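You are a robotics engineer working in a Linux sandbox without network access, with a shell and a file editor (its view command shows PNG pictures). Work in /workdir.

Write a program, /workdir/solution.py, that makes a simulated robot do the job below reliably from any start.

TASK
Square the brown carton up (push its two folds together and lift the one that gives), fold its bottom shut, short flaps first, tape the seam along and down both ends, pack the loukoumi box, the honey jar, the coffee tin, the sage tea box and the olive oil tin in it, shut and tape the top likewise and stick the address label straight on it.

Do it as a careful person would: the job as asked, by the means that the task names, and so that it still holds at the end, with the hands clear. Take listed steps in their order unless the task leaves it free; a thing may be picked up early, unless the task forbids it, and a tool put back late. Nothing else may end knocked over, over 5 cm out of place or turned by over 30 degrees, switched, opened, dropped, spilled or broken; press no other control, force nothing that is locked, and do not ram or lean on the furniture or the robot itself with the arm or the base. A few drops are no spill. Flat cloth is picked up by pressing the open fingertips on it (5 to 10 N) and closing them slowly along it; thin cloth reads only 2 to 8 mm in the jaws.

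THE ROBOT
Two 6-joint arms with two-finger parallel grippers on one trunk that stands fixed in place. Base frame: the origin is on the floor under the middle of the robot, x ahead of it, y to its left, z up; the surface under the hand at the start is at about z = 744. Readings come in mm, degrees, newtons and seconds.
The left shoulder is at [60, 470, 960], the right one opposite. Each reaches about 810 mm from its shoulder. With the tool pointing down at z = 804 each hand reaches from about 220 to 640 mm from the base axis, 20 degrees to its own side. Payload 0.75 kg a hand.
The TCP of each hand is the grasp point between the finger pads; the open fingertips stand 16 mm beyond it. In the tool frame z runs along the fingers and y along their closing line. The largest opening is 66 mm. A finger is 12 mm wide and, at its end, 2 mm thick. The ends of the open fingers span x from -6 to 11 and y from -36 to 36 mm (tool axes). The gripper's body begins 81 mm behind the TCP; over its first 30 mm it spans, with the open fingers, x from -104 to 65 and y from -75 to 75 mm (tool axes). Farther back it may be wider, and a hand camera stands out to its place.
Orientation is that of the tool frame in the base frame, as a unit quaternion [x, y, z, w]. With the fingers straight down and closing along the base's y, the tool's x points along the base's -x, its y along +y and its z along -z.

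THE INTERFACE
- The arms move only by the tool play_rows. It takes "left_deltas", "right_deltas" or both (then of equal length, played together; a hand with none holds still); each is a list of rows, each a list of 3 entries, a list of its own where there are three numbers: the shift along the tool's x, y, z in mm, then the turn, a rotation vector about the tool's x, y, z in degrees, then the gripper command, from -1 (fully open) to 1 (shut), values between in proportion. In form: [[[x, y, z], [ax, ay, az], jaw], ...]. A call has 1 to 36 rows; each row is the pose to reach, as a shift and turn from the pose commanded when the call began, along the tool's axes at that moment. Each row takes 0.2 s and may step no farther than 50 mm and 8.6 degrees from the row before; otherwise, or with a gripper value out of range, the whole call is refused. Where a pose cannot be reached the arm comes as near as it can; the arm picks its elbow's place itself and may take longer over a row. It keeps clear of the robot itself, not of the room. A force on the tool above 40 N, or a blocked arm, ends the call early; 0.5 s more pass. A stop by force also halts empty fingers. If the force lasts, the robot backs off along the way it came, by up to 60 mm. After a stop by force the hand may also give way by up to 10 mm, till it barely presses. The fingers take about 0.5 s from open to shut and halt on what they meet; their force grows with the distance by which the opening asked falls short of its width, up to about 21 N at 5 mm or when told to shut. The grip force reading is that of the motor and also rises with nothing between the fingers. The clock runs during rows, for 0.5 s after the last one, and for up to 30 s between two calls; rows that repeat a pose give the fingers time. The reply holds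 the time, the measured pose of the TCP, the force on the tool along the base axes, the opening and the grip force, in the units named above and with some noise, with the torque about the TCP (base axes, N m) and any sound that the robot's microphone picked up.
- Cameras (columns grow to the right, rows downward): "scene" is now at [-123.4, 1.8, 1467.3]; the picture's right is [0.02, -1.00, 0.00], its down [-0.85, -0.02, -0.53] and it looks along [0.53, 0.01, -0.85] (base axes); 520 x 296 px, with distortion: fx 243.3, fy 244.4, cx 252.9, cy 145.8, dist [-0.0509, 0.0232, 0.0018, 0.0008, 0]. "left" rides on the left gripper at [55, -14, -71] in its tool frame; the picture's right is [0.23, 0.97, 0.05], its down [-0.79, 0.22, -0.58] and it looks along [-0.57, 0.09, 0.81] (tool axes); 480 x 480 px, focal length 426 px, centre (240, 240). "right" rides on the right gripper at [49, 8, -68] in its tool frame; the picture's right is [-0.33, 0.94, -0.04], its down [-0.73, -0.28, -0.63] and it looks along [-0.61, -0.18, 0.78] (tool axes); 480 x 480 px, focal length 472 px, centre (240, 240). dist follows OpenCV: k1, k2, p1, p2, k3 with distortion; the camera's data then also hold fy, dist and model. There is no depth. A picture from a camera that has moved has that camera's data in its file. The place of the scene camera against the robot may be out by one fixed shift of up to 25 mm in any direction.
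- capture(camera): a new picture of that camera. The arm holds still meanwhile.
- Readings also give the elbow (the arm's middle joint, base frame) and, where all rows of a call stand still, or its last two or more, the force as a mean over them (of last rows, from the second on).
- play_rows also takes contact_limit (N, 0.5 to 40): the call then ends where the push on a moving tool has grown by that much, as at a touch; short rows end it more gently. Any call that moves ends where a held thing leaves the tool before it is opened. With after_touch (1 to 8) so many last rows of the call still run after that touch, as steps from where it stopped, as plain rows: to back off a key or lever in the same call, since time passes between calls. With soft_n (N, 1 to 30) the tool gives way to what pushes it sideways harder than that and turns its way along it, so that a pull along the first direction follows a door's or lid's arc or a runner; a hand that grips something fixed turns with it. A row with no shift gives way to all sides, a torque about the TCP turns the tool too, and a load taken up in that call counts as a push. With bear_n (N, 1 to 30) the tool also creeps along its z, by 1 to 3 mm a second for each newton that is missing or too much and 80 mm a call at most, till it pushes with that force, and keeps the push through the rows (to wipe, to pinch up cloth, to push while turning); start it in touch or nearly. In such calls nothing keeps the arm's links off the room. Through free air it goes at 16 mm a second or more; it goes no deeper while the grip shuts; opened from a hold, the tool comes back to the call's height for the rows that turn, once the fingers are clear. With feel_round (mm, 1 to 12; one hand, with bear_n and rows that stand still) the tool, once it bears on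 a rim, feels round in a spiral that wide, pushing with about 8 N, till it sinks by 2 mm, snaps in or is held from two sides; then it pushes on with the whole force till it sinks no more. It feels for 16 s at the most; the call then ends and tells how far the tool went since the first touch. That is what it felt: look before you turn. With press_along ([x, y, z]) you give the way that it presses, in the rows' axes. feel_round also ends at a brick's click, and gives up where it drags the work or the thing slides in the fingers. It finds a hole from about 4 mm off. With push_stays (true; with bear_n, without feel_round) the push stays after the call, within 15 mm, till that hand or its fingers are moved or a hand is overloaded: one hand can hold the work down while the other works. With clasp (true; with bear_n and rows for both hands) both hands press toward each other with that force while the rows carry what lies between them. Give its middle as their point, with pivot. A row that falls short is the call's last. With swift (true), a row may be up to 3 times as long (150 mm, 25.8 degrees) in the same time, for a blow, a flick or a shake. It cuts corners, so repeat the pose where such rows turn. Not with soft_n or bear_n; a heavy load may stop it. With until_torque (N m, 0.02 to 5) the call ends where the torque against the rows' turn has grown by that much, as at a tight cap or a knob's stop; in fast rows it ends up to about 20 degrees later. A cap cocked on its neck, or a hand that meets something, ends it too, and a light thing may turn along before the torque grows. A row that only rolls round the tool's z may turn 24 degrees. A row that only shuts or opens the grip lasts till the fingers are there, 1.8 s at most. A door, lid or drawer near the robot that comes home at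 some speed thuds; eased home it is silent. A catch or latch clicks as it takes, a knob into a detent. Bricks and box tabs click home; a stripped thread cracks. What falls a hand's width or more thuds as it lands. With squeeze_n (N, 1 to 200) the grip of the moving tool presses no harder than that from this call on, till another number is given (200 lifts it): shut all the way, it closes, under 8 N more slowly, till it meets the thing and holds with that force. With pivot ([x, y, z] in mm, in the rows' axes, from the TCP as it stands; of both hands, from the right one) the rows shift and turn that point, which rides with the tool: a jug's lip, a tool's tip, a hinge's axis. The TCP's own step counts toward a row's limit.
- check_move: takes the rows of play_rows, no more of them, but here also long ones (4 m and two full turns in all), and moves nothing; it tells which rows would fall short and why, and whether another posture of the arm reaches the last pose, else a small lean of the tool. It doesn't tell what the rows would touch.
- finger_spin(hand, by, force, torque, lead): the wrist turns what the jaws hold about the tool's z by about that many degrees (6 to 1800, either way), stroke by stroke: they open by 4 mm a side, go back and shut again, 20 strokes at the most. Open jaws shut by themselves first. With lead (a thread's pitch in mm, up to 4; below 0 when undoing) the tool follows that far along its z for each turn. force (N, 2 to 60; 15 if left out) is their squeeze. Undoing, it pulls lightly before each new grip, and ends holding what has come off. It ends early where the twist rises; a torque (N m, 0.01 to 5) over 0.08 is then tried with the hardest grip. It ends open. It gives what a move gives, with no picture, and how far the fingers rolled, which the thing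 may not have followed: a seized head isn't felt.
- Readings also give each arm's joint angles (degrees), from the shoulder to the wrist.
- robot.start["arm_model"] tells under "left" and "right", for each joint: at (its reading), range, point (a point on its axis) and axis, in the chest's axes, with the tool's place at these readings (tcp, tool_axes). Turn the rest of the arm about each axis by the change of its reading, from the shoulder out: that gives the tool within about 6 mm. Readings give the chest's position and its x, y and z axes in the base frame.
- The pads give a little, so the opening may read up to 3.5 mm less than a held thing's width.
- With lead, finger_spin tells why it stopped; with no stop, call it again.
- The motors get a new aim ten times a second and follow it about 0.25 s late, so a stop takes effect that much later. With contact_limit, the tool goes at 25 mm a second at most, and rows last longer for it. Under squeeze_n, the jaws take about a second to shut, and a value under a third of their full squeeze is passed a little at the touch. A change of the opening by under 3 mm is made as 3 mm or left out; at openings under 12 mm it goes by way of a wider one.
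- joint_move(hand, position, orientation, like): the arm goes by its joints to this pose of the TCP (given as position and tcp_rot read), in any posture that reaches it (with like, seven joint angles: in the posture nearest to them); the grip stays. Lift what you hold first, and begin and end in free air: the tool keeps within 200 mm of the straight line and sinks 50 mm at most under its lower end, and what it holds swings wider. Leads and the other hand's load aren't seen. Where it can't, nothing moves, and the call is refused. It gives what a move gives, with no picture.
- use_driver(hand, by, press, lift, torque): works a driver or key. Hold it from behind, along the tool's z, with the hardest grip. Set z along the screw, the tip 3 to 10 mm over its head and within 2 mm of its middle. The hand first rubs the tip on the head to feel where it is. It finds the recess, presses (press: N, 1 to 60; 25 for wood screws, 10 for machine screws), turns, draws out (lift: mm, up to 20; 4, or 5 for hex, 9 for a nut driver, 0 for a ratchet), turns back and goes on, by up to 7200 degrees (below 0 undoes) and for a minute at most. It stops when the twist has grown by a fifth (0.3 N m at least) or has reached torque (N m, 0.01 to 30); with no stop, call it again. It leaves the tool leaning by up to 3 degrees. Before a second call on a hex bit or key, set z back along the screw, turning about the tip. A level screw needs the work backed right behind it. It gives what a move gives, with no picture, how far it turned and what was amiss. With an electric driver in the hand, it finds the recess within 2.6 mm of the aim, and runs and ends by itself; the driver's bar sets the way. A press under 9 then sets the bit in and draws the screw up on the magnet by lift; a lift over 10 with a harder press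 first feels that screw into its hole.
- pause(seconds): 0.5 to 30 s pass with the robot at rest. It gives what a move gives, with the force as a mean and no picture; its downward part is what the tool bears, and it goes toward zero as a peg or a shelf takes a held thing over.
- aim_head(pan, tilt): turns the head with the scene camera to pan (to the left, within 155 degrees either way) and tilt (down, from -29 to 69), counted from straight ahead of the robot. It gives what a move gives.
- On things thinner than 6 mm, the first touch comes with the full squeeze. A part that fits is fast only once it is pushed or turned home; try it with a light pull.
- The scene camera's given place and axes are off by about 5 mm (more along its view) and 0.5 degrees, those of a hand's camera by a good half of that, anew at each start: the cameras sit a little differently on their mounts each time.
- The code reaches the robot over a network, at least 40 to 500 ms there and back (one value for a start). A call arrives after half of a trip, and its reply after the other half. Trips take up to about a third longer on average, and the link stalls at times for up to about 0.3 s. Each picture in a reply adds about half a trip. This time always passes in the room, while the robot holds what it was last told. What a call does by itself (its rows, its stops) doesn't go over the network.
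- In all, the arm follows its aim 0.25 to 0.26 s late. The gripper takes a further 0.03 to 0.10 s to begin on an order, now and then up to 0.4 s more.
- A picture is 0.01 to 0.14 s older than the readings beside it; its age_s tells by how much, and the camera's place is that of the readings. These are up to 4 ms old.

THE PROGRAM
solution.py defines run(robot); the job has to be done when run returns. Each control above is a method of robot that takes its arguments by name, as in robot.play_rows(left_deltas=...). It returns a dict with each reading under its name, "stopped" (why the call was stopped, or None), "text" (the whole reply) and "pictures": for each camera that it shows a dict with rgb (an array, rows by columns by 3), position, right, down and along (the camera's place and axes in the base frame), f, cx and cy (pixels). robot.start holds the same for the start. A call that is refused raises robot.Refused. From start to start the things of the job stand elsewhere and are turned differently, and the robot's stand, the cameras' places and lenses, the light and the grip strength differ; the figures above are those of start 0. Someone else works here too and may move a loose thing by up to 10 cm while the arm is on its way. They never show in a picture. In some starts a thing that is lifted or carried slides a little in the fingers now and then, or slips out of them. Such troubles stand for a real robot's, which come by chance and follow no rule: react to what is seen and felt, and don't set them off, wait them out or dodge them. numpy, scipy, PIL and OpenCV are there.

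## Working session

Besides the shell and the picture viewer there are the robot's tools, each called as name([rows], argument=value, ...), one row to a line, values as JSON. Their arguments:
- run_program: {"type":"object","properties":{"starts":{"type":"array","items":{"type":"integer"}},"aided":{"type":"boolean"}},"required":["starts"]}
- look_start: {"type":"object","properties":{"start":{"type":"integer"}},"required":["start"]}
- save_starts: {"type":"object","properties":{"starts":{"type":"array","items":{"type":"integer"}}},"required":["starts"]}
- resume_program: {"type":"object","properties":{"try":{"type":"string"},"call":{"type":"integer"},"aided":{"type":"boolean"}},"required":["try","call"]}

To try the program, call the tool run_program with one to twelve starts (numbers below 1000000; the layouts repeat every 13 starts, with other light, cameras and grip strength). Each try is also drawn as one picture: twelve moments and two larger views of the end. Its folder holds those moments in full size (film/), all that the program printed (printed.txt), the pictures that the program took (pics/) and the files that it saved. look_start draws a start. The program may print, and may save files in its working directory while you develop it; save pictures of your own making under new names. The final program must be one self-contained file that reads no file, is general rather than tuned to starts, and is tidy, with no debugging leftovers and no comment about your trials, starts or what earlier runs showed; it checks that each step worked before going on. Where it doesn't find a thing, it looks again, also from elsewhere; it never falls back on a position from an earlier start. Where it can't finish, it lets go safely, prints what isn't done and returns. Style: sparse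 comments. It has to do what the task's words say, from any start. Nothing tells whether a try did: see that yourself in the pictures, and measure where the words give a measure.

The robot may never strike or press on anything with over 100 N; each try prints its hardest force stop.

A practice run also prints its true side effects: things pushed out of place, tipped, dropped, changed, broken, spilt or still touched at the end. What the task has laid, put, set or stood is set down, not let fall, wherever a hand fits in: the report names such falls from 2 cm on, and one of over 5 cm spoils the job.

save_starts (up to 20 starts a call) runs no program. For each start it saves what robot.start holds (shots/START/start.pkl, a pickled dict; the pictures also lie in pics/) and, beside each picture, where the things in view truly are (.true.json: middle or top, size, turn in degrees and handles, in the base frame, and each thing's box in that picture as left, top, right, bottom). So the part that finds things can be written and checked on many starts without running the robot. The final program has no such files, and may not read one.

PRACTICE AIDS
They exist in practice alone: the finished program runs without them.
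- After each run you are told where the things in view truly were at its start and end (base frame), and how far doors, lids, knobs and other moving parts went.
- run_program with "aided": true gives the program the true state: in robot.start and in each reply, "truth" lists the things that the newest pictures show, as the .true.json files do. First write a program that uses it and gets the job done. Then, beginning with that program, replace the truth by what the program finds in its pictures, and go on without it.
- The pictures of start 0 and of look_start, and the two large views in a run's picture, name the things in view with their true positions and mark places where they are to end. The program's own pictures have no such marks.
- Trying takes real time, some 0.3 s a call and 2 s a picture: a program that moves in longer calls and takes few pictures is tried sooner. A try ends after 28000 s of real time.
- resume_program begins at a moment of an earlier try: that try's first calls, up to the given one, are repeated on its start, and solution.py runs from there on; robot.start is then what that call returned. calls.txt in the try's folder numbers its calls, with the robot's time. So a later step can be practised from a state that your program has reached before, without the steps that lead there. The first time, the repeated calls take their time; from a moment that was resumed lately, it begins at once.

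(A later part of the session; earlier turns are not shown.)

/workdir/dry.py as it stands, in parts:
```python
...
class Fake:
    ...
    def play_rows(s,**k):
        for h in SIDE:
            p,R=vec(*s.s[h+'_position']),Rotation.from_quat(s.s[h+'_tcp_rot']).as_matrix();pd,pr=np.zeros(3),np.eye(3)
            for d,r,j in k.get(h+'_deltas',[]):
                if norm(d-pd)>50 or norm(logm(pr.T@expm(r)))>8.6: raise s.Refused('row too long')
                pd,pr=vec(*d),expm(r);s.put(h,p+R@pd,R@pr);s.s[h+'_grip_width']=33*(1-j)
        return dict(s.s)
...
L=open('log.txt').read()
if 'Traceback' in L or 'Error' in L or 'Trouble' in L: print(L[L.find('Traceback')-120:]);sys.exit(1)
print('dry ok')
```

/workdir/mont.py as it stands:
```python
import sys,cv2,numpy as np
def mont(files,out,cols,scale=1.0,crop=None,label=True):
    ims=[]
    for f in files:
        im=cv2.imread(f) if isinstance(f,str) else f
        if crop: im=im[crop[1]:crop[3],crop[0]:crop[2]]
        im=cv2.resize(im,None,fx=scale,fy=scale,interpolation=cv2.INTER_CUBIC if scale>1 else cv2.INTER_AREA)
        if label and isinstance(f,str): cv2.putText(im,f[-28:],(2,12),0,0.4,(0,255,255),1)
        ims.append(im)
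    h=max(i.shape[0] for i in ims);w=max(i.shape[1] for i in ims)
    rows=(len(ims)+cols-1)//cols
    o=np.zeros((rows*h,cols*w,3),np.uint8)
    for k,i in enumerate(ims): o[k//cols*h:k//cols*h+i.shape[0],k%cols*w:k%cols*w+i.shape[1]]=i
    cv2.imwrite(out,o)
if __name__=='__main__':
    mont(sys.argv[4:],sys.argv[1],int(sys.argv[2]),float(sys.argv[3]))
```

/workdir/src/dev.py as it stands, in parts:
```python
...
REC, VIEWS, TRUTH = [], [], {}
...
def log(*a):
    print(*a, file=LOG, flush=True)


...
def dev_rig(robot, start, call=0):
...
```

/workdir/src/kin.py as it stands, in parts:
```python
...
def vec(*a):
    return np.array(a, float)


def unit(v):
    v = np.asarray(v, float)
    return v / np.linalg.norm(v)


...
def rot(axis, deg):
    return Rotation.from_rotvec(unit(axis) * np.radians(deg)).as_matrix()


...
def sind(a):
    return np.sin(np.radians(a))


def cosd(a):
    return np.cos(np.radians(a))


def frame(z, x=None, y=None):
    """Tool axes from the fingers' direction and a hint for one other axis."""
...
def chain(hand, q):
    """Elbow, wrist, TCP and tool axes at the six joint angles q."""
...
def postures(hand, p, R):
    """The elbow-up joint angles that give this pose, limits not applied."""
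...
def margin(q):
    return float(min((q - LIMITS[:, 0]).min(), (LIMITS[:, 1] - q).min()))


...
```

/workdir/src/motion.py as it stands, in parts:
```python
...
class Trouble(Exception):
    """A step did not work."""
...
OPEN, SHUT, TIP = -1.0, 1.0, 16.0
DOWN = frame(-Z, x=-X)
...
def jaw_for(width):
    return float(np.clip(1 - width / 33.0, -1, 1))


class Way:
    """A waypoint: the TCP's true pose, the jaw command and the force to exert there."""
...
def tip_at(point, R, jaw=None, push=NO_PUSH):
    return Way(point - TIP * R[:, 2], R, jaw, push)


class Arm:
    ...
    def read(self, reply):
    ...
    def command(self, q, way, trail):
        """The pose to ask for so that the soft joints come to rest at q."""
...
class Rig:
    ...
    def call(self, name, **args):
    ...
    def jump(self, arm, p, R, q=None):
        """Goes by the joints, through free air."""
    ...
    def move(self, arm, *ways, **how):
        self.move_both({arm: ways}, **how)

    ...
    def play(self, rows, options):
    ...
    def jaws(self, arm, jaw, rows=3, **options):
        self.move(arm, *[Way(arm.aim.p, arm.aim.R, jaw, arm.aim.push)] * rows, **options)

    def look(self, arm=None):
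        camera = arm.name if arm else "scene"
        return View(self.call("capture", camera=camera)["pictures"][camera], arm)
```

```bash
cd /workdir; ./lg | grep -v " l p" | sed -E 's/ [a-z]+f=-?0//g'
```

```text
30 r p [471 -351 907] e [0.6 -2.2 0 ] [0.1 -0.1 -0.3] q [-0 26 93 39 78 -33] F [8 -2 -1] w 23.9
31 r p [461 -311 914] e [3.3 -9.3 1.1] [-0.2 0 -1.5] q [5 23 95 41 75 -29] F [12 -2 -1] w 23.6
32 pic scene [carton [448, -169, 750] y-73 t2] bw=87 lw=93 rw=93
33 r p [463 -322 937] e [0.3 -2 1.2] [0 -0 -0.2] q [3 22 93 40 80 -28] F [2 1 -7] w 23.9
34 pic scene [carton [444, -172, 761] y-75 t5] bw=96 lw=84 rw=84
35 r p [468 -338 959] e [-0.3 0.3 0.6] [0.2 0.1 -0.1] q [1 21 89 39 84 -27] F [0 1 -6] w 23.9
36 pic scene [carton [442, -178, 746] y-76 t0] bw=147 [in [399, -189, 828] y-76] lw=33 rw=33
39 pic scene [carton [442, -178, 746] y-76 t0] bw=147 [in [399, -189, 828] y-76] lw=33 rw=33
41 pic scene [carton [442, -178, 746] y-76 t0] bw=147 [in [399, -189, 828] y-76] lw=33 rw=33
```

```bash
cd /workdir; cat > e3.py <<'E'
def main(robot):
    g=dev_rig(robot,0,29);L,R=g.arms;T=g.table
    a=vec(cosd(-73),sind(-73),0);b=np.cross(Z,a);c=vec(448,-169,T)
    def P(u,v,z): return c+u*a+v*b+z*Z
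    V=-30
    def F(t,k,jaw,f,down=0,inn=0):
        RR=frame(-a*sind(k)-Z*cosd(k),y=-a)
        p=P(120+160*cosd(t),V,4+160*sind(t));d=unit(P(-120,V,4)-p)
        return tip_at(p+inn*RR[:,2],RR,jaw,push=d*f-down*Z)
    g.move(R,F(88,40,None,0,0,10),step=5)
    g.move(R,F(88,40,None,0,12,12),step=5);g.look()
    g.move(L,Way(L.aim.p-15*a+3*Z,L.aim.R),Way(L.aim.p-50*a+120*Z,L.aim.R,SHUT),step=5);g.look()
    def G(f,h,r=62):
        z=rot(Z,h)@a*cosd(15)-Z*sind(15)
        return tip_at(P(-122+r*sind(f),-46-r*cosd(f),95),frame(z,x=-Z))
    g.move(L,G(-35,15))
    for f,h in ((30,15),(-20,15),(60,25),(0,25),(90,45),(115,65),(90,65),(60,55)):
        f0=np.degrees(np.arctan2((L.tip-P(-122,-46,0))@a,-(L.tip-P(-122,-46,0))@b))
        g.move(L,*[G(x,h) for x in np.linspace(f0,f,5)],step=8);g.look()
    g.move(R,F(88,40,None,0,0,10),F(88,40,None,0,0,-50),step=4);g.look()
    g.call('pause',seconds=10);g.look()
E
./mk e3.py; python3 dry.py 21 29
```

```text
48, -169, 749] y-73 t1] bbf=0 btf=0 bw=101 fbf=0 ftf=0 [in [406, -178, 837] y-73] lbf=0 ltf=0 lw=79 rbf=-0 rtf=-0 rw=79
Traceback (most recent call last):
<run_path>.Trouble: out of the left hand's reach
```

resume_program(try="021_start0", call=29, aided=true)

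```text
start 0: the program ran to its end; ended at 52 s after 7 calls; force stops 0; side effects: gift carton right is still touched; gift carton back is still touched; picture: runs/024_start0/film.png
truly, at the start (base frame, mm): loukoumi box middle [358.0, 102.0, 761.0], turned 27.0 degrees; brown carton inside top [418.0, -147.0, 828.0], turned -81.0 degrees; honey jar middle [561.0, 271.0, 775.0], turned -93.0 degrees; coffee tin middle [426.0, 236.0, 782.0], turned 5.0 degrees; sage tea box middle [335.0, 230.0, 779.0], turned -167.0 degrees; olive oil tin middle [671.0, 144.0, 782.0], turned -80.0 degrees; address label middle [486.0, 102.0, 819.0], turned -76.0 degrees; brown carton left bottom flap middle [370.0, -115.0, 753.0], turned to 0.0 degrees (shut 90.0, open 0.0); brown carton front bottom flap middle [372.0, -155.0, 746.0], turned to 0.0 degrees (shut 90.0, open 0.0); label feeder middle [511.0, 108.0, 782.0], turned -76.0 degrees; brown carton left wall middle [456.0, -101.0, 753.0], turned to 2.0 degrees (shut 90.0, open 0.0); brown carton back bottom flap middle [398.0, -313.0, 756.0], turned to 0.0 degrees (shut 90.0, open 0.0); brown carton left top flap middle [542.0, -87.0, 753.0], turned to 0.0 degrees (shut 90.0, open 0.0); brown carton back wall middle [488.0, -298.0, 756.0], turned to 178.0 degrees (shut 90.0, open 0.0); brown carton front top flap middle [552.0, -126.0, 746.0], turned to 0.0 degrees (shut 90.0, open 0.0); brown carton back top flap middle [578.0, -284.0, 756.0], turned to 0.0 degrees (shut 90.0, open 0.0)
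truly, at the end (base frame, mm): brown carton middle [449.0, -168.0, 746.0], turned -74.0 degrees; loukoumi box middle [358.0, 102.0, 761.0], turned 27.0 degrees; coffee tin middle [426.0, 236.0, 782.0], turned 5.0 degrees; sage tea box middle [335.0, 230.0, 779.0], turned -167.0 degrees; olive oil tin middle [671.0, 144.0, 782.0], turned -80.0 degrees; address label middle [486.0, 102.0, 819.0], turned -76.0 degrees; brown carton left wall middle [413.0, -45.0, 828.0], turned to 94.8 degrees (shut 90.0, open 0.0); brown carton right wall middle [482.0, -279.0, 828.0], turned to 94.8 degrees (shut 90.0, open 0.0); brown carton left bottom flap middle [329.0, -70.0, 828.0], turned to 0.0 degrees (shut 90.0, open 0.0); brown carton right bottom flap middle [398.0, -303.0, 828.0], turned to -0.0 degrees (shut 90.0, open 0.0); brown carton left top flap middle [496.0, -20.0, 828.0], turned to 0.0 degrees (shut 90.0, open 0.0); brown carton back wall middle [445.0, -155.0, 909.0], turned to 85.2 degrees (shut 90.0, open 0.0); brown carton right top flap middle [566.0, -254.0, 828.0], turned to -0.0 degrees (shut 90.0, open 0.0); brown carton back bottom flap middle [358.0, -181.0, 909.0], turned to 0.0 degrees (shut 90.0, open 0.0); brown carton back top flap middle [533.0, -129.0, 909.0], turned to 0.0 degrees (shut 90.0, open 0.0); label feeder middle [511.0, 108.0, 782.0], turned -76.0 degrees
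truly, parts that move: brown carton left bottom flap turns from 90 (shut) to 0 (open) degrees: 0 at the start, 0 to 0 on the way, 0 at the end; brown carton front bottom flap turns from 90 (shut) to 0 (open) degrees: 0 at the start, 0 to 0 on the way, 0 at the end; brown carton left wall turns from 90 (shut) to 0 (open) degrees: 2 at the start, 2 to 94.8 on the way, 94.8 at the end; brown carton back bottom flap turns from 90 (shut) to 0 (open) degrees: 0 at the start, 0 to 0 on the way, 0 at the end; brown carton left top flap turns from 90 (shut) to 0 (open) degrees: 0 at the start, 0 to 0 on the way, 0 at the end; brown carton back wall turns from 90 (shut) to 0 (open) degrees: 178 at the start, 85.2 to 178 on the way, 85.2 at the end; brown carton front top flap turns from 90 (shut) to 0 (open) degrees: 0 at the start, 0 to 0 on the way, 0 at the end; brown carton back top flap turns from 90 (shut) to 0 (open) degrees: 0 at the start, 0 to 0 on the way, 0 at the end
```

```bash
cd /workdir; ./lg | sed -E 's/ [a-z]+f=-?0//g'; python3 sheet.py last sr 1 999 6 0.45
```

```text
30 r p [471 -351 907] e [0.6 -2.1 -0 ] [0 0 -0.4] q [-0 26 93 39 79 -33] F [8 -2 -1] w 23.9
31 r p [460 -311 913] e [3.3 -9.4 0.9] [-0.2 0.1 -1.4] q [5 23 95 41 75 -29] F [12 -3 -2] w 23.6
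32 r p [459 -311 911] e [2.2 -10.3 0.3] [-0.2 -0 -1.3] q [5 23 96 41 74 -29] F [1 -5 14] w 25.1
33 pic scene [carton [449, -168, 750] y-74 t2] bw=86 lw=94 rw=94
34 l p [395 -47 762] e [1 1.4 0.5] [0.1 -0.4 -0.1] q [52 49 85 78 16 -88] F [0 1 -3] w 0.0
35 l p [378 1 879] e [-1.7 1.2 -2.3] [0.3 0.4 -0 ] q [50 27 99 54 21 -64] F [6 -7 -7] w 0.0
36 pic scene [carton [449, -168, 746] y-74 t0] bw=85 lw=95 rw=95
Traceback (most recent call last):
<run_path>.Trouble: out of the left hand's reach

2
```

View /workdir/v/a.png

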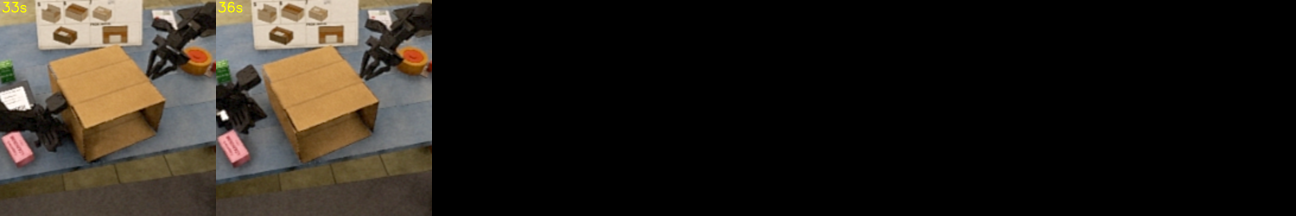

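```bash
cd /workdir; python3 - <<'E'
s=open('e3.py').read()
i=s.index("    g.move(R,F(88,40,None,0,0,10),step=5)");j=s.index("    def G(")
s=s[:i]+s[j:]
s=s.replace("0,29)","0,35)").replace("g.move(L,G(-35,15))","w=G(-50,15,90);g.jump(L,w.p+50*Z,w.R,min(postures('left',w.p+50*Z-L.trim[6:9],w.R),key=lambda q:abs(q[3])));g.move(L,G(-35,15))")
s=s.replace("cosd(15)-Z*sind(15)","cosd(8)-Z*sind(8)").replace("g.move(R,F(88,40,None,0,0,10),F(88,40,None,0,0,-50),step=4)","robot.play_rows(right_deltas=[[[0,0,-4*k],[0,0,0],jaw_for(24)] for k in range(1,20)])")
open('e3.py','w').write(s)
E
./mk e3.py; python3 dry.py 24 35
```

```text
449, -168, 746] y-74 t0] bbf=0 btf=0 bw=85 fbf=0 ftf=0 [in [418, -147, 828] y-81] lbf=0 ltf=0 lw=95 rbf=-0 rtf=-0 rw=95
Traceback (most recent call last):
<run_path>.Trouble: out of the left hand's reach
```

```bash
cd /workdir; sed -i "s/print(L\[L.find('Traceback')-120:\])/print([l for l in L.split(chr(10)) if ' p [' in l][-2:],L[L.find('Traceback'):])/" dry.py; python3 dry.py 24 35
```

```text
['44 l p [298. -76. 864.] e [-0.6 -3.7 22.4] [-2.3 -0.8 -0.2] q [ 74.  43. 105.  33. -55. -12.] F [ 6. -7. -7.] w 0.0', '46 l p [ 374. -122.  854.] e [ 2.  -4.5 13.2] [-1.4 -0.7 -0.2] q [ 74.  58.  72.  64. -51. -39.] F [ 6. -7. -7.] w 0.0'] Traceback (most recent call last):
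    main(robot)
    g.move(L,*[G(x,h) for x in np.linspace(f0,f,5)],step=8);g.look()
    self.move_both({arm: ways}, **how)
    raise Trouble(f"out of the {arm.name} hand's reach")
<run_path>.Trouble: out of the left hand's reach
```

```bash
cd /workdir; sed -i 's/(115,65),(90,65),(60,55)/(110,58),(90,58),(60,50)/; s/cosd(f),95)/cosd(f),115)/' e3.py; ./mk e3.py; python3 dry.py 24 35
```

```text
dry ok
```

resume_program(try="024_start0", call=35, aided=true)

```text
start 0: the program ran to its end; ended at 94 s after 22 calls; force stops 0; side effects: none; picture: runs/025_start0/film.png
truly, at the start (base frame, mm): loukoumi box middle [358.0, 102.0, 761.0], turned 27.0 degrees; brown carton inside top [418.0, -147.0, 828.0], turned -81.0 degrees; honey jar middle [561.0, 271.0, 775.0], turned -93.0 degrees; coffee tin middle [426.0, 236.0, 782.0], turned 5.0 degrees; sage tea box middle [335.0, 230.0, 779.0], turned -167.0 degrees; olive oil tin middle [671.0, 144.0, 782.0], turned -80.0 degrees; address label middle [486.0, 102.0, 819.0], turned -76.0 degrees; brown carton left bottom flap middle [370.0, -115.0, 753.0], turned to 0.0 degrees (shut 90.0, open 0.0); brown carton front bottom flap middle [372.0, -155.0, 746.0], turned to 0.0 degrees (shut 90.0, open 0.0); label feeder middle [511.0, 108.0, 782.0], turned -76.0 degrees; brown carton left wall middle [456.0, -101.0, 753.0], turned to 2.0 degrees (shut 90.0, open 0.0); brown carton back bottom flap middle [398.0, -313.0, 756.0], turned to 0.0 degrees (shut 90.0, open 0.0); brown carton left top flap middle [542.0, -87.0, 753.0], turned to 0.0 degrees (shut 90.0, open 0.0); brown carton back wall middle [488.0, -298.0, 756.0], turned to 178.0 degrees (shut 90.0, open 0.0); brown carton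 front top flap middle [552.0, -126.0, 746.0], turned to 0.0 degrees (shut 90.0, open 0.0); brown carton back top flap middle [578.0, -284.0, 756.0], turned to 0.0 degrees (shut 90.0, open 0.0)
truly, at the end (base frame, mm): brown carton middle [469.0, -150.0, 747.0], turned -86.0 degrees; loukoumi box middle [358.0, 102.0, 761.0], turned 27.0 degrees; honey jar middle [561.0, 271.0, 775.0], turned -93.0 degrees; coffee tin middle [426.0, 236.0, 782.0], turned 5.0 degrees; sage tea box middle [335.0, 230.0, 779.0], turned -167.0 degrees; olive oil tin middle [671.0, 144.0, 782.0], turned -80.0 degrees; address label middle [486.0, 102.0, 819.0], turned -76.0 degrees; brown carton left bottom flap middle [385.0, -67.0, 827.0], turned to 37.5 degrees (shut 90.0, open 0.0); brown carton back bottom flap middle [381.0, -173.0, 912.0], turned to -1.2 degrees (shut 90.0, open 0.0); brown carton front bottom flap middle [378.0, -156.0, 747.0], turned to -1.8 degrees (shut 90.0, open 0.0); brown carton right wall middle [478.0, -280.0, 828.0], turned to 83.8 degrees (shut 90.0, open 0.0); brown carton back wall middle [472.0, -167.0, 910.0], turned to 96.2 degrees (shut 90.0, open 0.0); brown carton right bottom flap middle [391.0, -286.0, 829.0], turned to -0.0 degrees (shut 90.0, open 0.0); brown carton left wall middle [462.0, -37.0, 829.0], turned to 83.8 degrees (shut 90.0, open 0.0); brown carton right top flap middle [565.0, -274.0, 827.0], turned to -0.0 degrees (shut 90.0, open 0.0); brown carton back top flap middle [563.0, -161.0, 909.0], turned to 0.0 degrees (shut 90.0, open 0.0)
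truly, parts that move: brown carton left bottom flap turns from 90 (shut) to 0 (open) degrees: 0 at the start, 0 to 71.8 on the way, 37.5 at the end; brown carton front bottom flap turns from 90 (shut) to 0 (open) degrees: 0 at the start, -1.8 to 0.5 on the way, -1.8 at the end; brown carton left wall turns from 90 (shut) to 0 (open) degrees: 2 at the start, 2 to 94.8 on the way, 83.8 at the end; brown carton back bottom flap turns from 90 (shut) to 0 (open) degrees: 0 at the start, -2.2 to 0 on the way, -1.2 at the end; brown carton left top flap turns from 90 (shut) to 0 (open) degrees: 0 at the start, 0 to 0 on the way, 0 at the end; brown carton back wall turns from 90 (shut) to 0 (open) degrees: 178 at the start, 85.2 to 178 on the way, 96.2 at the end; brown carton front top flap turns from 90 (shut) to 0 (open) degrees: 0 at the start, 0 to 0 on the way, 0 at the end; brown carton back top flap turns from 90 (shut) to 0 (open) degrees: 0 at the start, 0 to 0 on the way, 0 at the end
```

```bash
cd /workdir; ./lg | sed -E 's/ [a-z]+f=-?0//g'; python3 sheet.py last sr 1 999 6 0.45
```

```text
36 l p [284 -3 912] e [-0.4 0.1 0.6] [-0 0.1 -0.1] q [68 26 126 13 -53 -2] F [4 -9 -8] w 0.0
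37 l p [300 -32 861] e [-0.7 1.4 -0.4] [-0.3 -0 -0.2] q [67 38 117 12 -56 -1] F [-3 6 6] w 0.0
38 l p [318 -95 862] e [0.7 2.4 0.4] [-0.1 0 0.2] q [68 44 101 16 -46 -5] F [-6 14 6] w 0.0
39 pic scene [carton [449, -168, 746] y-73 t0] bw=86 lbf=34 lw=94 rw=94
40 l p [297 -50 863] e [-0.7 -0.4 1.6] [-0.1 -0 -0.1] q [69 39 114 14 -54 -3] F [4 -9 -9] w 0.0
41 pic scene [carton [449, -168, 746] y-73 t0] bw=85 lbf=14 lw=95 rw=95
42 l p [336 -117 861] e [-7.7 -2.2 0 ] [0.3 -0.2 -0.8] q [71 48 91 33 -44 -18] F [-7 13 5] w 0.0
43 pic scene [carton [449, -168, 746] y-73 t0] bbf=-1 bw=87 lbf=56 lw=93 rw=93
44 l p [299 -71 862] e [0.3 1.2 1.1] [-0.3 0.2 -0 ] q [74 42 106 34 -52 -13] F [2 -10 -8] w 0.0
45 pic scene [carton [449, -168, 746] y-73 t0] bbf=-1 bw=85 lbf=26 lw=95 rw=95
46 l p [360 -125 862] e [-12.8 -6.9 0.7] [0.1 0.1 -1.2] q [75 55 74 66 -50 -42] F [-7 14 6] w 0.0
47 pic scene [carton [456, -168, 746] y-76 t0] bbf=-2 bw=87 lbf=72 lw=93 rw=93
48 l p [374 -121 864] e [-15.9 -9.7 2.6] [-0.3 -0.1 -1.8] q [76 62 61 81 -59 -54] F [1 -18 -8] w 0.0
49 pic scene [carton [469, -170, 746] y-83 t0] bbf=-2 bw=87 lbf=70 lw=93 rw=93
50 l p [371 -121 863] e [-0.3 0.1 2.1] [-0.2 -0.1 0.3] q [77 63 58 83 -61 -56] F [-3 8 4] w 0.0
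51 pic scene [carton [470, -170, 746] y-83 t0] bbf=-2 bw=87 lbf=67 lw=93 rw=93
52 l p [339 -120 862] e [-0.3 -0.2 1 ] [-0.2 0 0.1] q [79 57 71 75 -57 -46] F [4 -16 -8] w 0.0
53 pic scene [carton [470, -170, 746] y-83 t0] bbf=-1 bw=85 lbf=38 lw=95 rw=95
54 pic scene [carton [469, -150, 747] y-86 t1] bbf=-1 bw=96 fbf=-2 lbf=38 lw=84 rw=84
56 pic scene [carton [469, -150, 747] y-86 t1] bbf=-1 bw=96 fbf=-2 lbf=38 lw=84 rw=84
10
```

View /workdir/v/a.png

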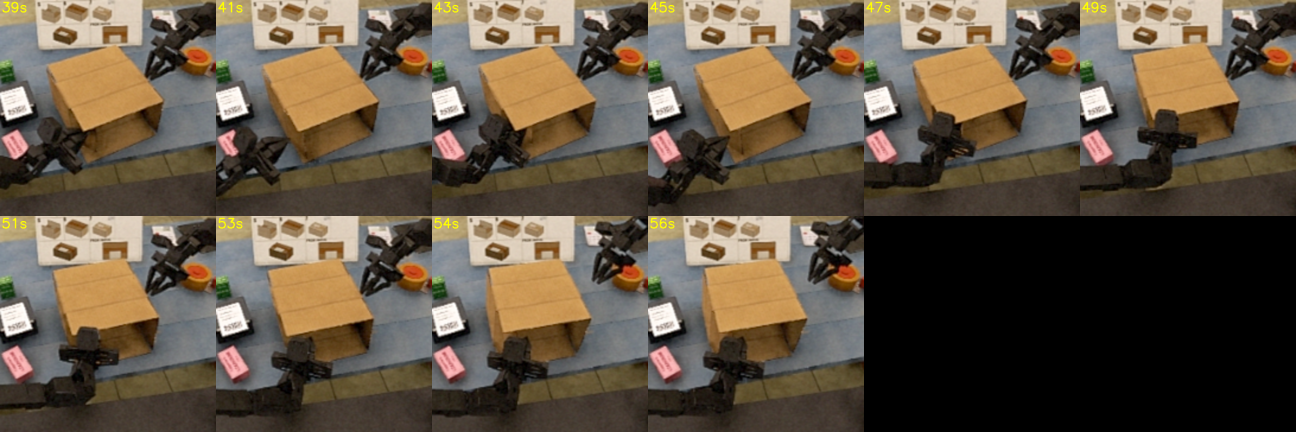

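```bash
cd /workdir; cat >> src/dev.py <<'E'
def hop(g,arm,w,sign=None):
    qs=[q for q in postures(arm.name,w.p-arm.trim[6:9],w.R) if margin(q)>2 and (sign is None or q[4]*sign>0)]
    if not qs: raise Trouble(f'no posture {postures(arm.name,w.p,w.R)}')
    g.jump(arm,w.p,w.R,min(qs,key=lambda q:abs(q[3])))
E
cat > e6.py <<'E'
def main(robot):
    g=dev_rig(robot,0,54);L,R=g.arms;T=g.table
    a=vec(cosd(-86),sind(-86),0);b=np.cross(Z,a);c=vec(469,-150,T)
    def P(u,v,z): return c+u*a+v*b+z*Z
    g.move(L,Way(L.p-60*L.R[:,2],L.R));hop(g,L,Way(vec(330,250,1050),DOWN))
    z=rot(Z,40)@b;RR=frame(z,y=-Z)
    g.jaws(R,OPEN)
    grip=P(-10,-95,166)
    hop(g,R,tip_at(grip-70*z+60*Z,RR));g.move(R,tip_at(grip-70*z,RR),tip_at(grip,RR),step=12);g.jaws(R,SHUT,4);g.look()
    mid=P(8,0,84)
    def W(k,m):
        M=rot(a,-k);return tip_at(m+M@(grip-mid),M@RR)
    end=vec(410,-150,T+131)
    g.move(R,W(0,mid+80*Z),W(45,end+45*Z),W(90,end+30*Z),step=12);g.look();g.look(L)
    g.move(R,W(90,end-2*Z),step=5);g.jaws(R,OPEN);g.move(R,W(90,end+70*Z));g.look()
    hop(g,R,Way(vec(350,-420,1080),DOWN));g.look()
    for k,t in TRUTH.items():
        if 'carton' in k: log(k,t.get('centre'),t.get('pivot'),t.get('axis'),t['n'])
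E
./mk e6.py; python3 dry.py 25 55; grep -n "" runs/025_start0/calls.txt | tail -4 | cut -c1-100
```

```text
['61 r p [ 364. -156.  914.] e [2.1 2.1 4.3] [ 0.5 -0.7  0.1] q [ 48.  25. 144.   4. -80. -93.] F [ 2.  1. -6.] w 66.0', '62 r p [ 364. -156.  914.] e [2.1 2.1 4.3] [ 0.5 -0.7  0.1] q [ 48.  25. 144.   4. -80. -93.] F [ 2.  1. -6.] w 0.0'] Traceback (most recent call last):
    main(robot)
    g.move(R,W(0,mid+80*Z),W(45,end+45*Z),W(90,end+30*Z),step=12);g.look();g.look(L)
    self.move_both({arm: ways}, **how)
    raise Trouble(f"out of the {arm.name} hand's reach")
<run_path>.Trouble: out of the right hand's reach


54:54 83.4 s play_rows
55:55 83.5 s capture
56:56 94.0 s pause
57:57 94.1 s capture
```

```bash
cd /workdir; cat >> src/dev.py <<'E'
def glide(g,arm,w,rate=4):
    qs=[q for q in postures(arm.name,w.p-arm.trim[6:9],w.R) if margin(q)>2]
    q1=min(qs,key=lambda q:abs(q[3]-arm.aim_q[3]));q0=arm.aim_q
    n=int(np.abs(q1-q0).max()/rate)+1;rows=[(arm.aim,q0,arm.trail,arm.sent)]
    for k in range(1,n+1):
        q=q0+(q1-q0)*k/n;_,_,p,R=chain(arm.name,q);way=Way(p+arm.trim[6:9],R,arm.aim.jaw)
        trail=np.clip(rows[-1][2]+(q-rows[-1][1])/.15,-1,1);rows.append((way,q,trail,arm.command(q,way,trail)))
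    g.play({arm:rows},{})
E
sed -i 's/g.move(R,W(0,mid+80\*Z),W(45,end+45\*Z),W(90,end+30\*Z),step=12)/g.move(R,W(0,mid+80*Z),step=12);glide(g,R,W(45,end+45*Z));glide(g,R,W(90,end+30*Z))/' e6.py; ./mk e6.py; python3 dry.py 25 55
```

```text
dry ok
```

resume_program(try="025_start0", call=54, aided=true)

```text
start 0: the program ran to its end; ended at 97 s after 7 calls; force stops 1, the hardest at 43 N; side effects: gift carton back bottom is still touched; gift carton right bottom is still touched; picture: runs/026_start0/film.png
truly, at the start (base frame, mm): loukoumi box middle [358.0, 102.0, 761.0], turned 27.0 degrees; brown carton inside top [418.0, -147.0, 828.0], turned -81.0 degrees; honey jar middle [561.0, 271.0, 775.0], turned -93.0 degrees; coffee tin middle [426.0, 236.0, 782.0], turned 5.0 degrees; sage tea box middle [335.0, 230.0, 779.0], turned -167.0 degrees; olive oil tin middle [671.0, 144.0, 782.0], turned -80.0 degrees; address label middle [486.0, 102.0, 819.0], turned -76.0 degrees; brown carton left bottom flap middle [370.0, -115.0, 753.0], turned to 0.0 degrees (shut 90.0, open 0.0); brown carton front bottom flap middle [372.0, -155.0, 746.0], turned to 0.0 degrees (shut 90.0, open 0.0); label feeder middle [511.0, 108.0, 782.0], turned -76.0 degrees; brown carton left wall middle [456.0, -101.0, 753.0], turned to 2.0 degrees (shut 90.0, open 0.0); brown carton back bottom flap middle [398.0, -313.0, 756.0], turned to 0.0 degrees (shut 90.0, open 0.0); brown carton left top flap middle [542.0, -87.0, 753.0], turned to 0.0 degrees (shut 90.0, open 0.0); brown carton back wall middle [488.0, -298.0, 756.0], turned to 178.0 degrees (shut 90.0, open 0.0); brown carton front top flap middle [552.0, -126.0, 746.0], turned to 0.0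 degrees (shut 90.0, open 0.0); brown carton back top flap middle [578.0, -284.0, 756.0], turned to 0.0 degrees (shut 90.0, open 0.0)
truly, at the end (base frame, mm): brown carton middle [410.0, -176.0, 751.0], turned -93.0 degrees; loukoumi box middle [358.0, 102.0, 761.0], turned 27.0 degrees; honey jar middle [561.0, 271.0, 775.0], turned -93.0 degrees; coffee tin middle [426.0, 236.0, 782.0], turned 5.0 degrees; sage tea box middle [335.0, 230.0, 779.0], turned -167.0 degrees; olive oil tin middle [671.0, 144.0, 782.0], turned -80.0 degrees; address label middle [486.0, 102.0, 819.0], turned -76.0 degrees; brown carton back bottom flap middle [306.0, -122.0, 902.0], turned to -6.6 degrees (shut 90.0, open 0.0); brown carton back wall middle [397.0, -127.0, 907.0], turned to 72.6 degrees (shut 90.0, open 0.0); brown carton back top flap middle [487.0, -132.0, 917.0], turned to -1.1 degrees (shut 90.0, open 0.0); brown carton left bottom flap middle [326.0, -43.0, 825.0], turned to 26.8 degrees (shut 90.0, open 0.0); brown carton front bottom flap middle [319.0, -171.0, 746.0], turned to 5.9 degrees (shut 90.0, open 0.0); brown carton right top flap middle [484.0, -278.0, 838.0], turned to 0.0 degrees (shut 90.0, open 0.0); brown carton left wall middle [410.0, -30.0, 829.0], turned to 107.4 degrees (shut 90.0, open 0.0); brown carton left top flap middle [497.0, -35.0, 838.0], turned to 1.1 degrees (shut 90.0, open 0.0); label feeder middle [511.0, 108.0, 782.0], turned -76.0 degrees
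truly, parts that move: brown carton left bottom flap turns from 90 (shut) to 0 (open) degrees: 0 at the start, 0 to 71.8 on the way, 26.8 at the end; brown carton front bottom flap turns from 90 (shut) to 0 (open) degrees: 0 at the start, -1.8 to 6.1 on the way, 5.9 at the end; brown carton left wall turns from 90 (shut) to 0 (open) degrees: 2 at the start, 2 to 107.4 on the way, 107.4 at the end; brown carton back bottom flap turns from 90 (shut) to 0 (open) degrees: 0 at the start, -7 to 0 on the way, -6.6 at the end; brown carton left top flap turns from 90 (shut) to 0 (open) degrees: 0 at the start, 0 to 1.1 on the way, 1.1 at the end; brown carton back wall turns from 90 (shut) to 0 (open) degrees: 178 at the start, 72 to 178 on the way, 72.6 at the end; brown carton front top flap turns from 90 (shut) to 0 (open) degrees: 0 at the start, 0 to 0 on the way, 0 at the end; brown carton back top flap turns from 90 (shut) to 0 (open) degrees: 0 at the start, -1.1 to 0 on the way, -1.1 at the end
```

```bash
cd /workdir; ./lg | sed -E 's/ [a-z]+f=-?0//g; s/brown carton//; s/\.0//g'; python3 sheet.py last slr 1 999 6 0.55
```

```text
55 l p [340 -120 862] e [0.1 0.1 -0.2] [0.2 0 -0.2] q [79 57 71 75 -57 -47] F [1 -2 -3] w 0
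56 l p [284 -97 872] e [-0.9 -0.2 1.6] [-0.3 -0.2 0 ] q [85 51 82 77 -63 -42] F [2 -14 -8] w 0
57 l p [330 252 1050] e [-0.1 1.6 -0.3] [0.2 -0.1 0.1] q [38 -3 95 0 89 43] F [6 -7 1] w 0
58 r p [465 -347 948] e [0.1 -0.1 0.1] [0 -0 -0] q [1 23 89 38 86 -27] F [2 1 -0] w 23.9
59 r p [465 -347 948] e [0.1 -0.1 0.1] [0 -0 -0] q [1 23 89 38 86 -27] F [3 -0 -0] w 66.1
60 r p [310 -207 971] e [-1.5 -0.3 0.7] [-0.1 -0.4 0.3] q [49 3 160 5 -73 -94] F [4 6 -6] w 65.7
61 !! ['stops so far: 1, the hardest at 43 N', 'stopped in row 5 (right hand): the force on the tool passed its limit at 43 N (the readings are from after the stop); the commanded pose is now the measured one']
61 r p [305 -193 966] e [-57.4 -35.6 56.2] [5.4 -2.4 2.3] q [51 11 159 5 -85 -91] F [1 2 -1] w 59.3
Traceback (most recent call last):
<run_path>.Trouble: the arm was stopped: stopped in row 5 (right hand): the force on the tool passed its limit at 43 N (the readings are from after the stop); the commanded pose is now the measured one

1
```

View /workdir/v/a.png

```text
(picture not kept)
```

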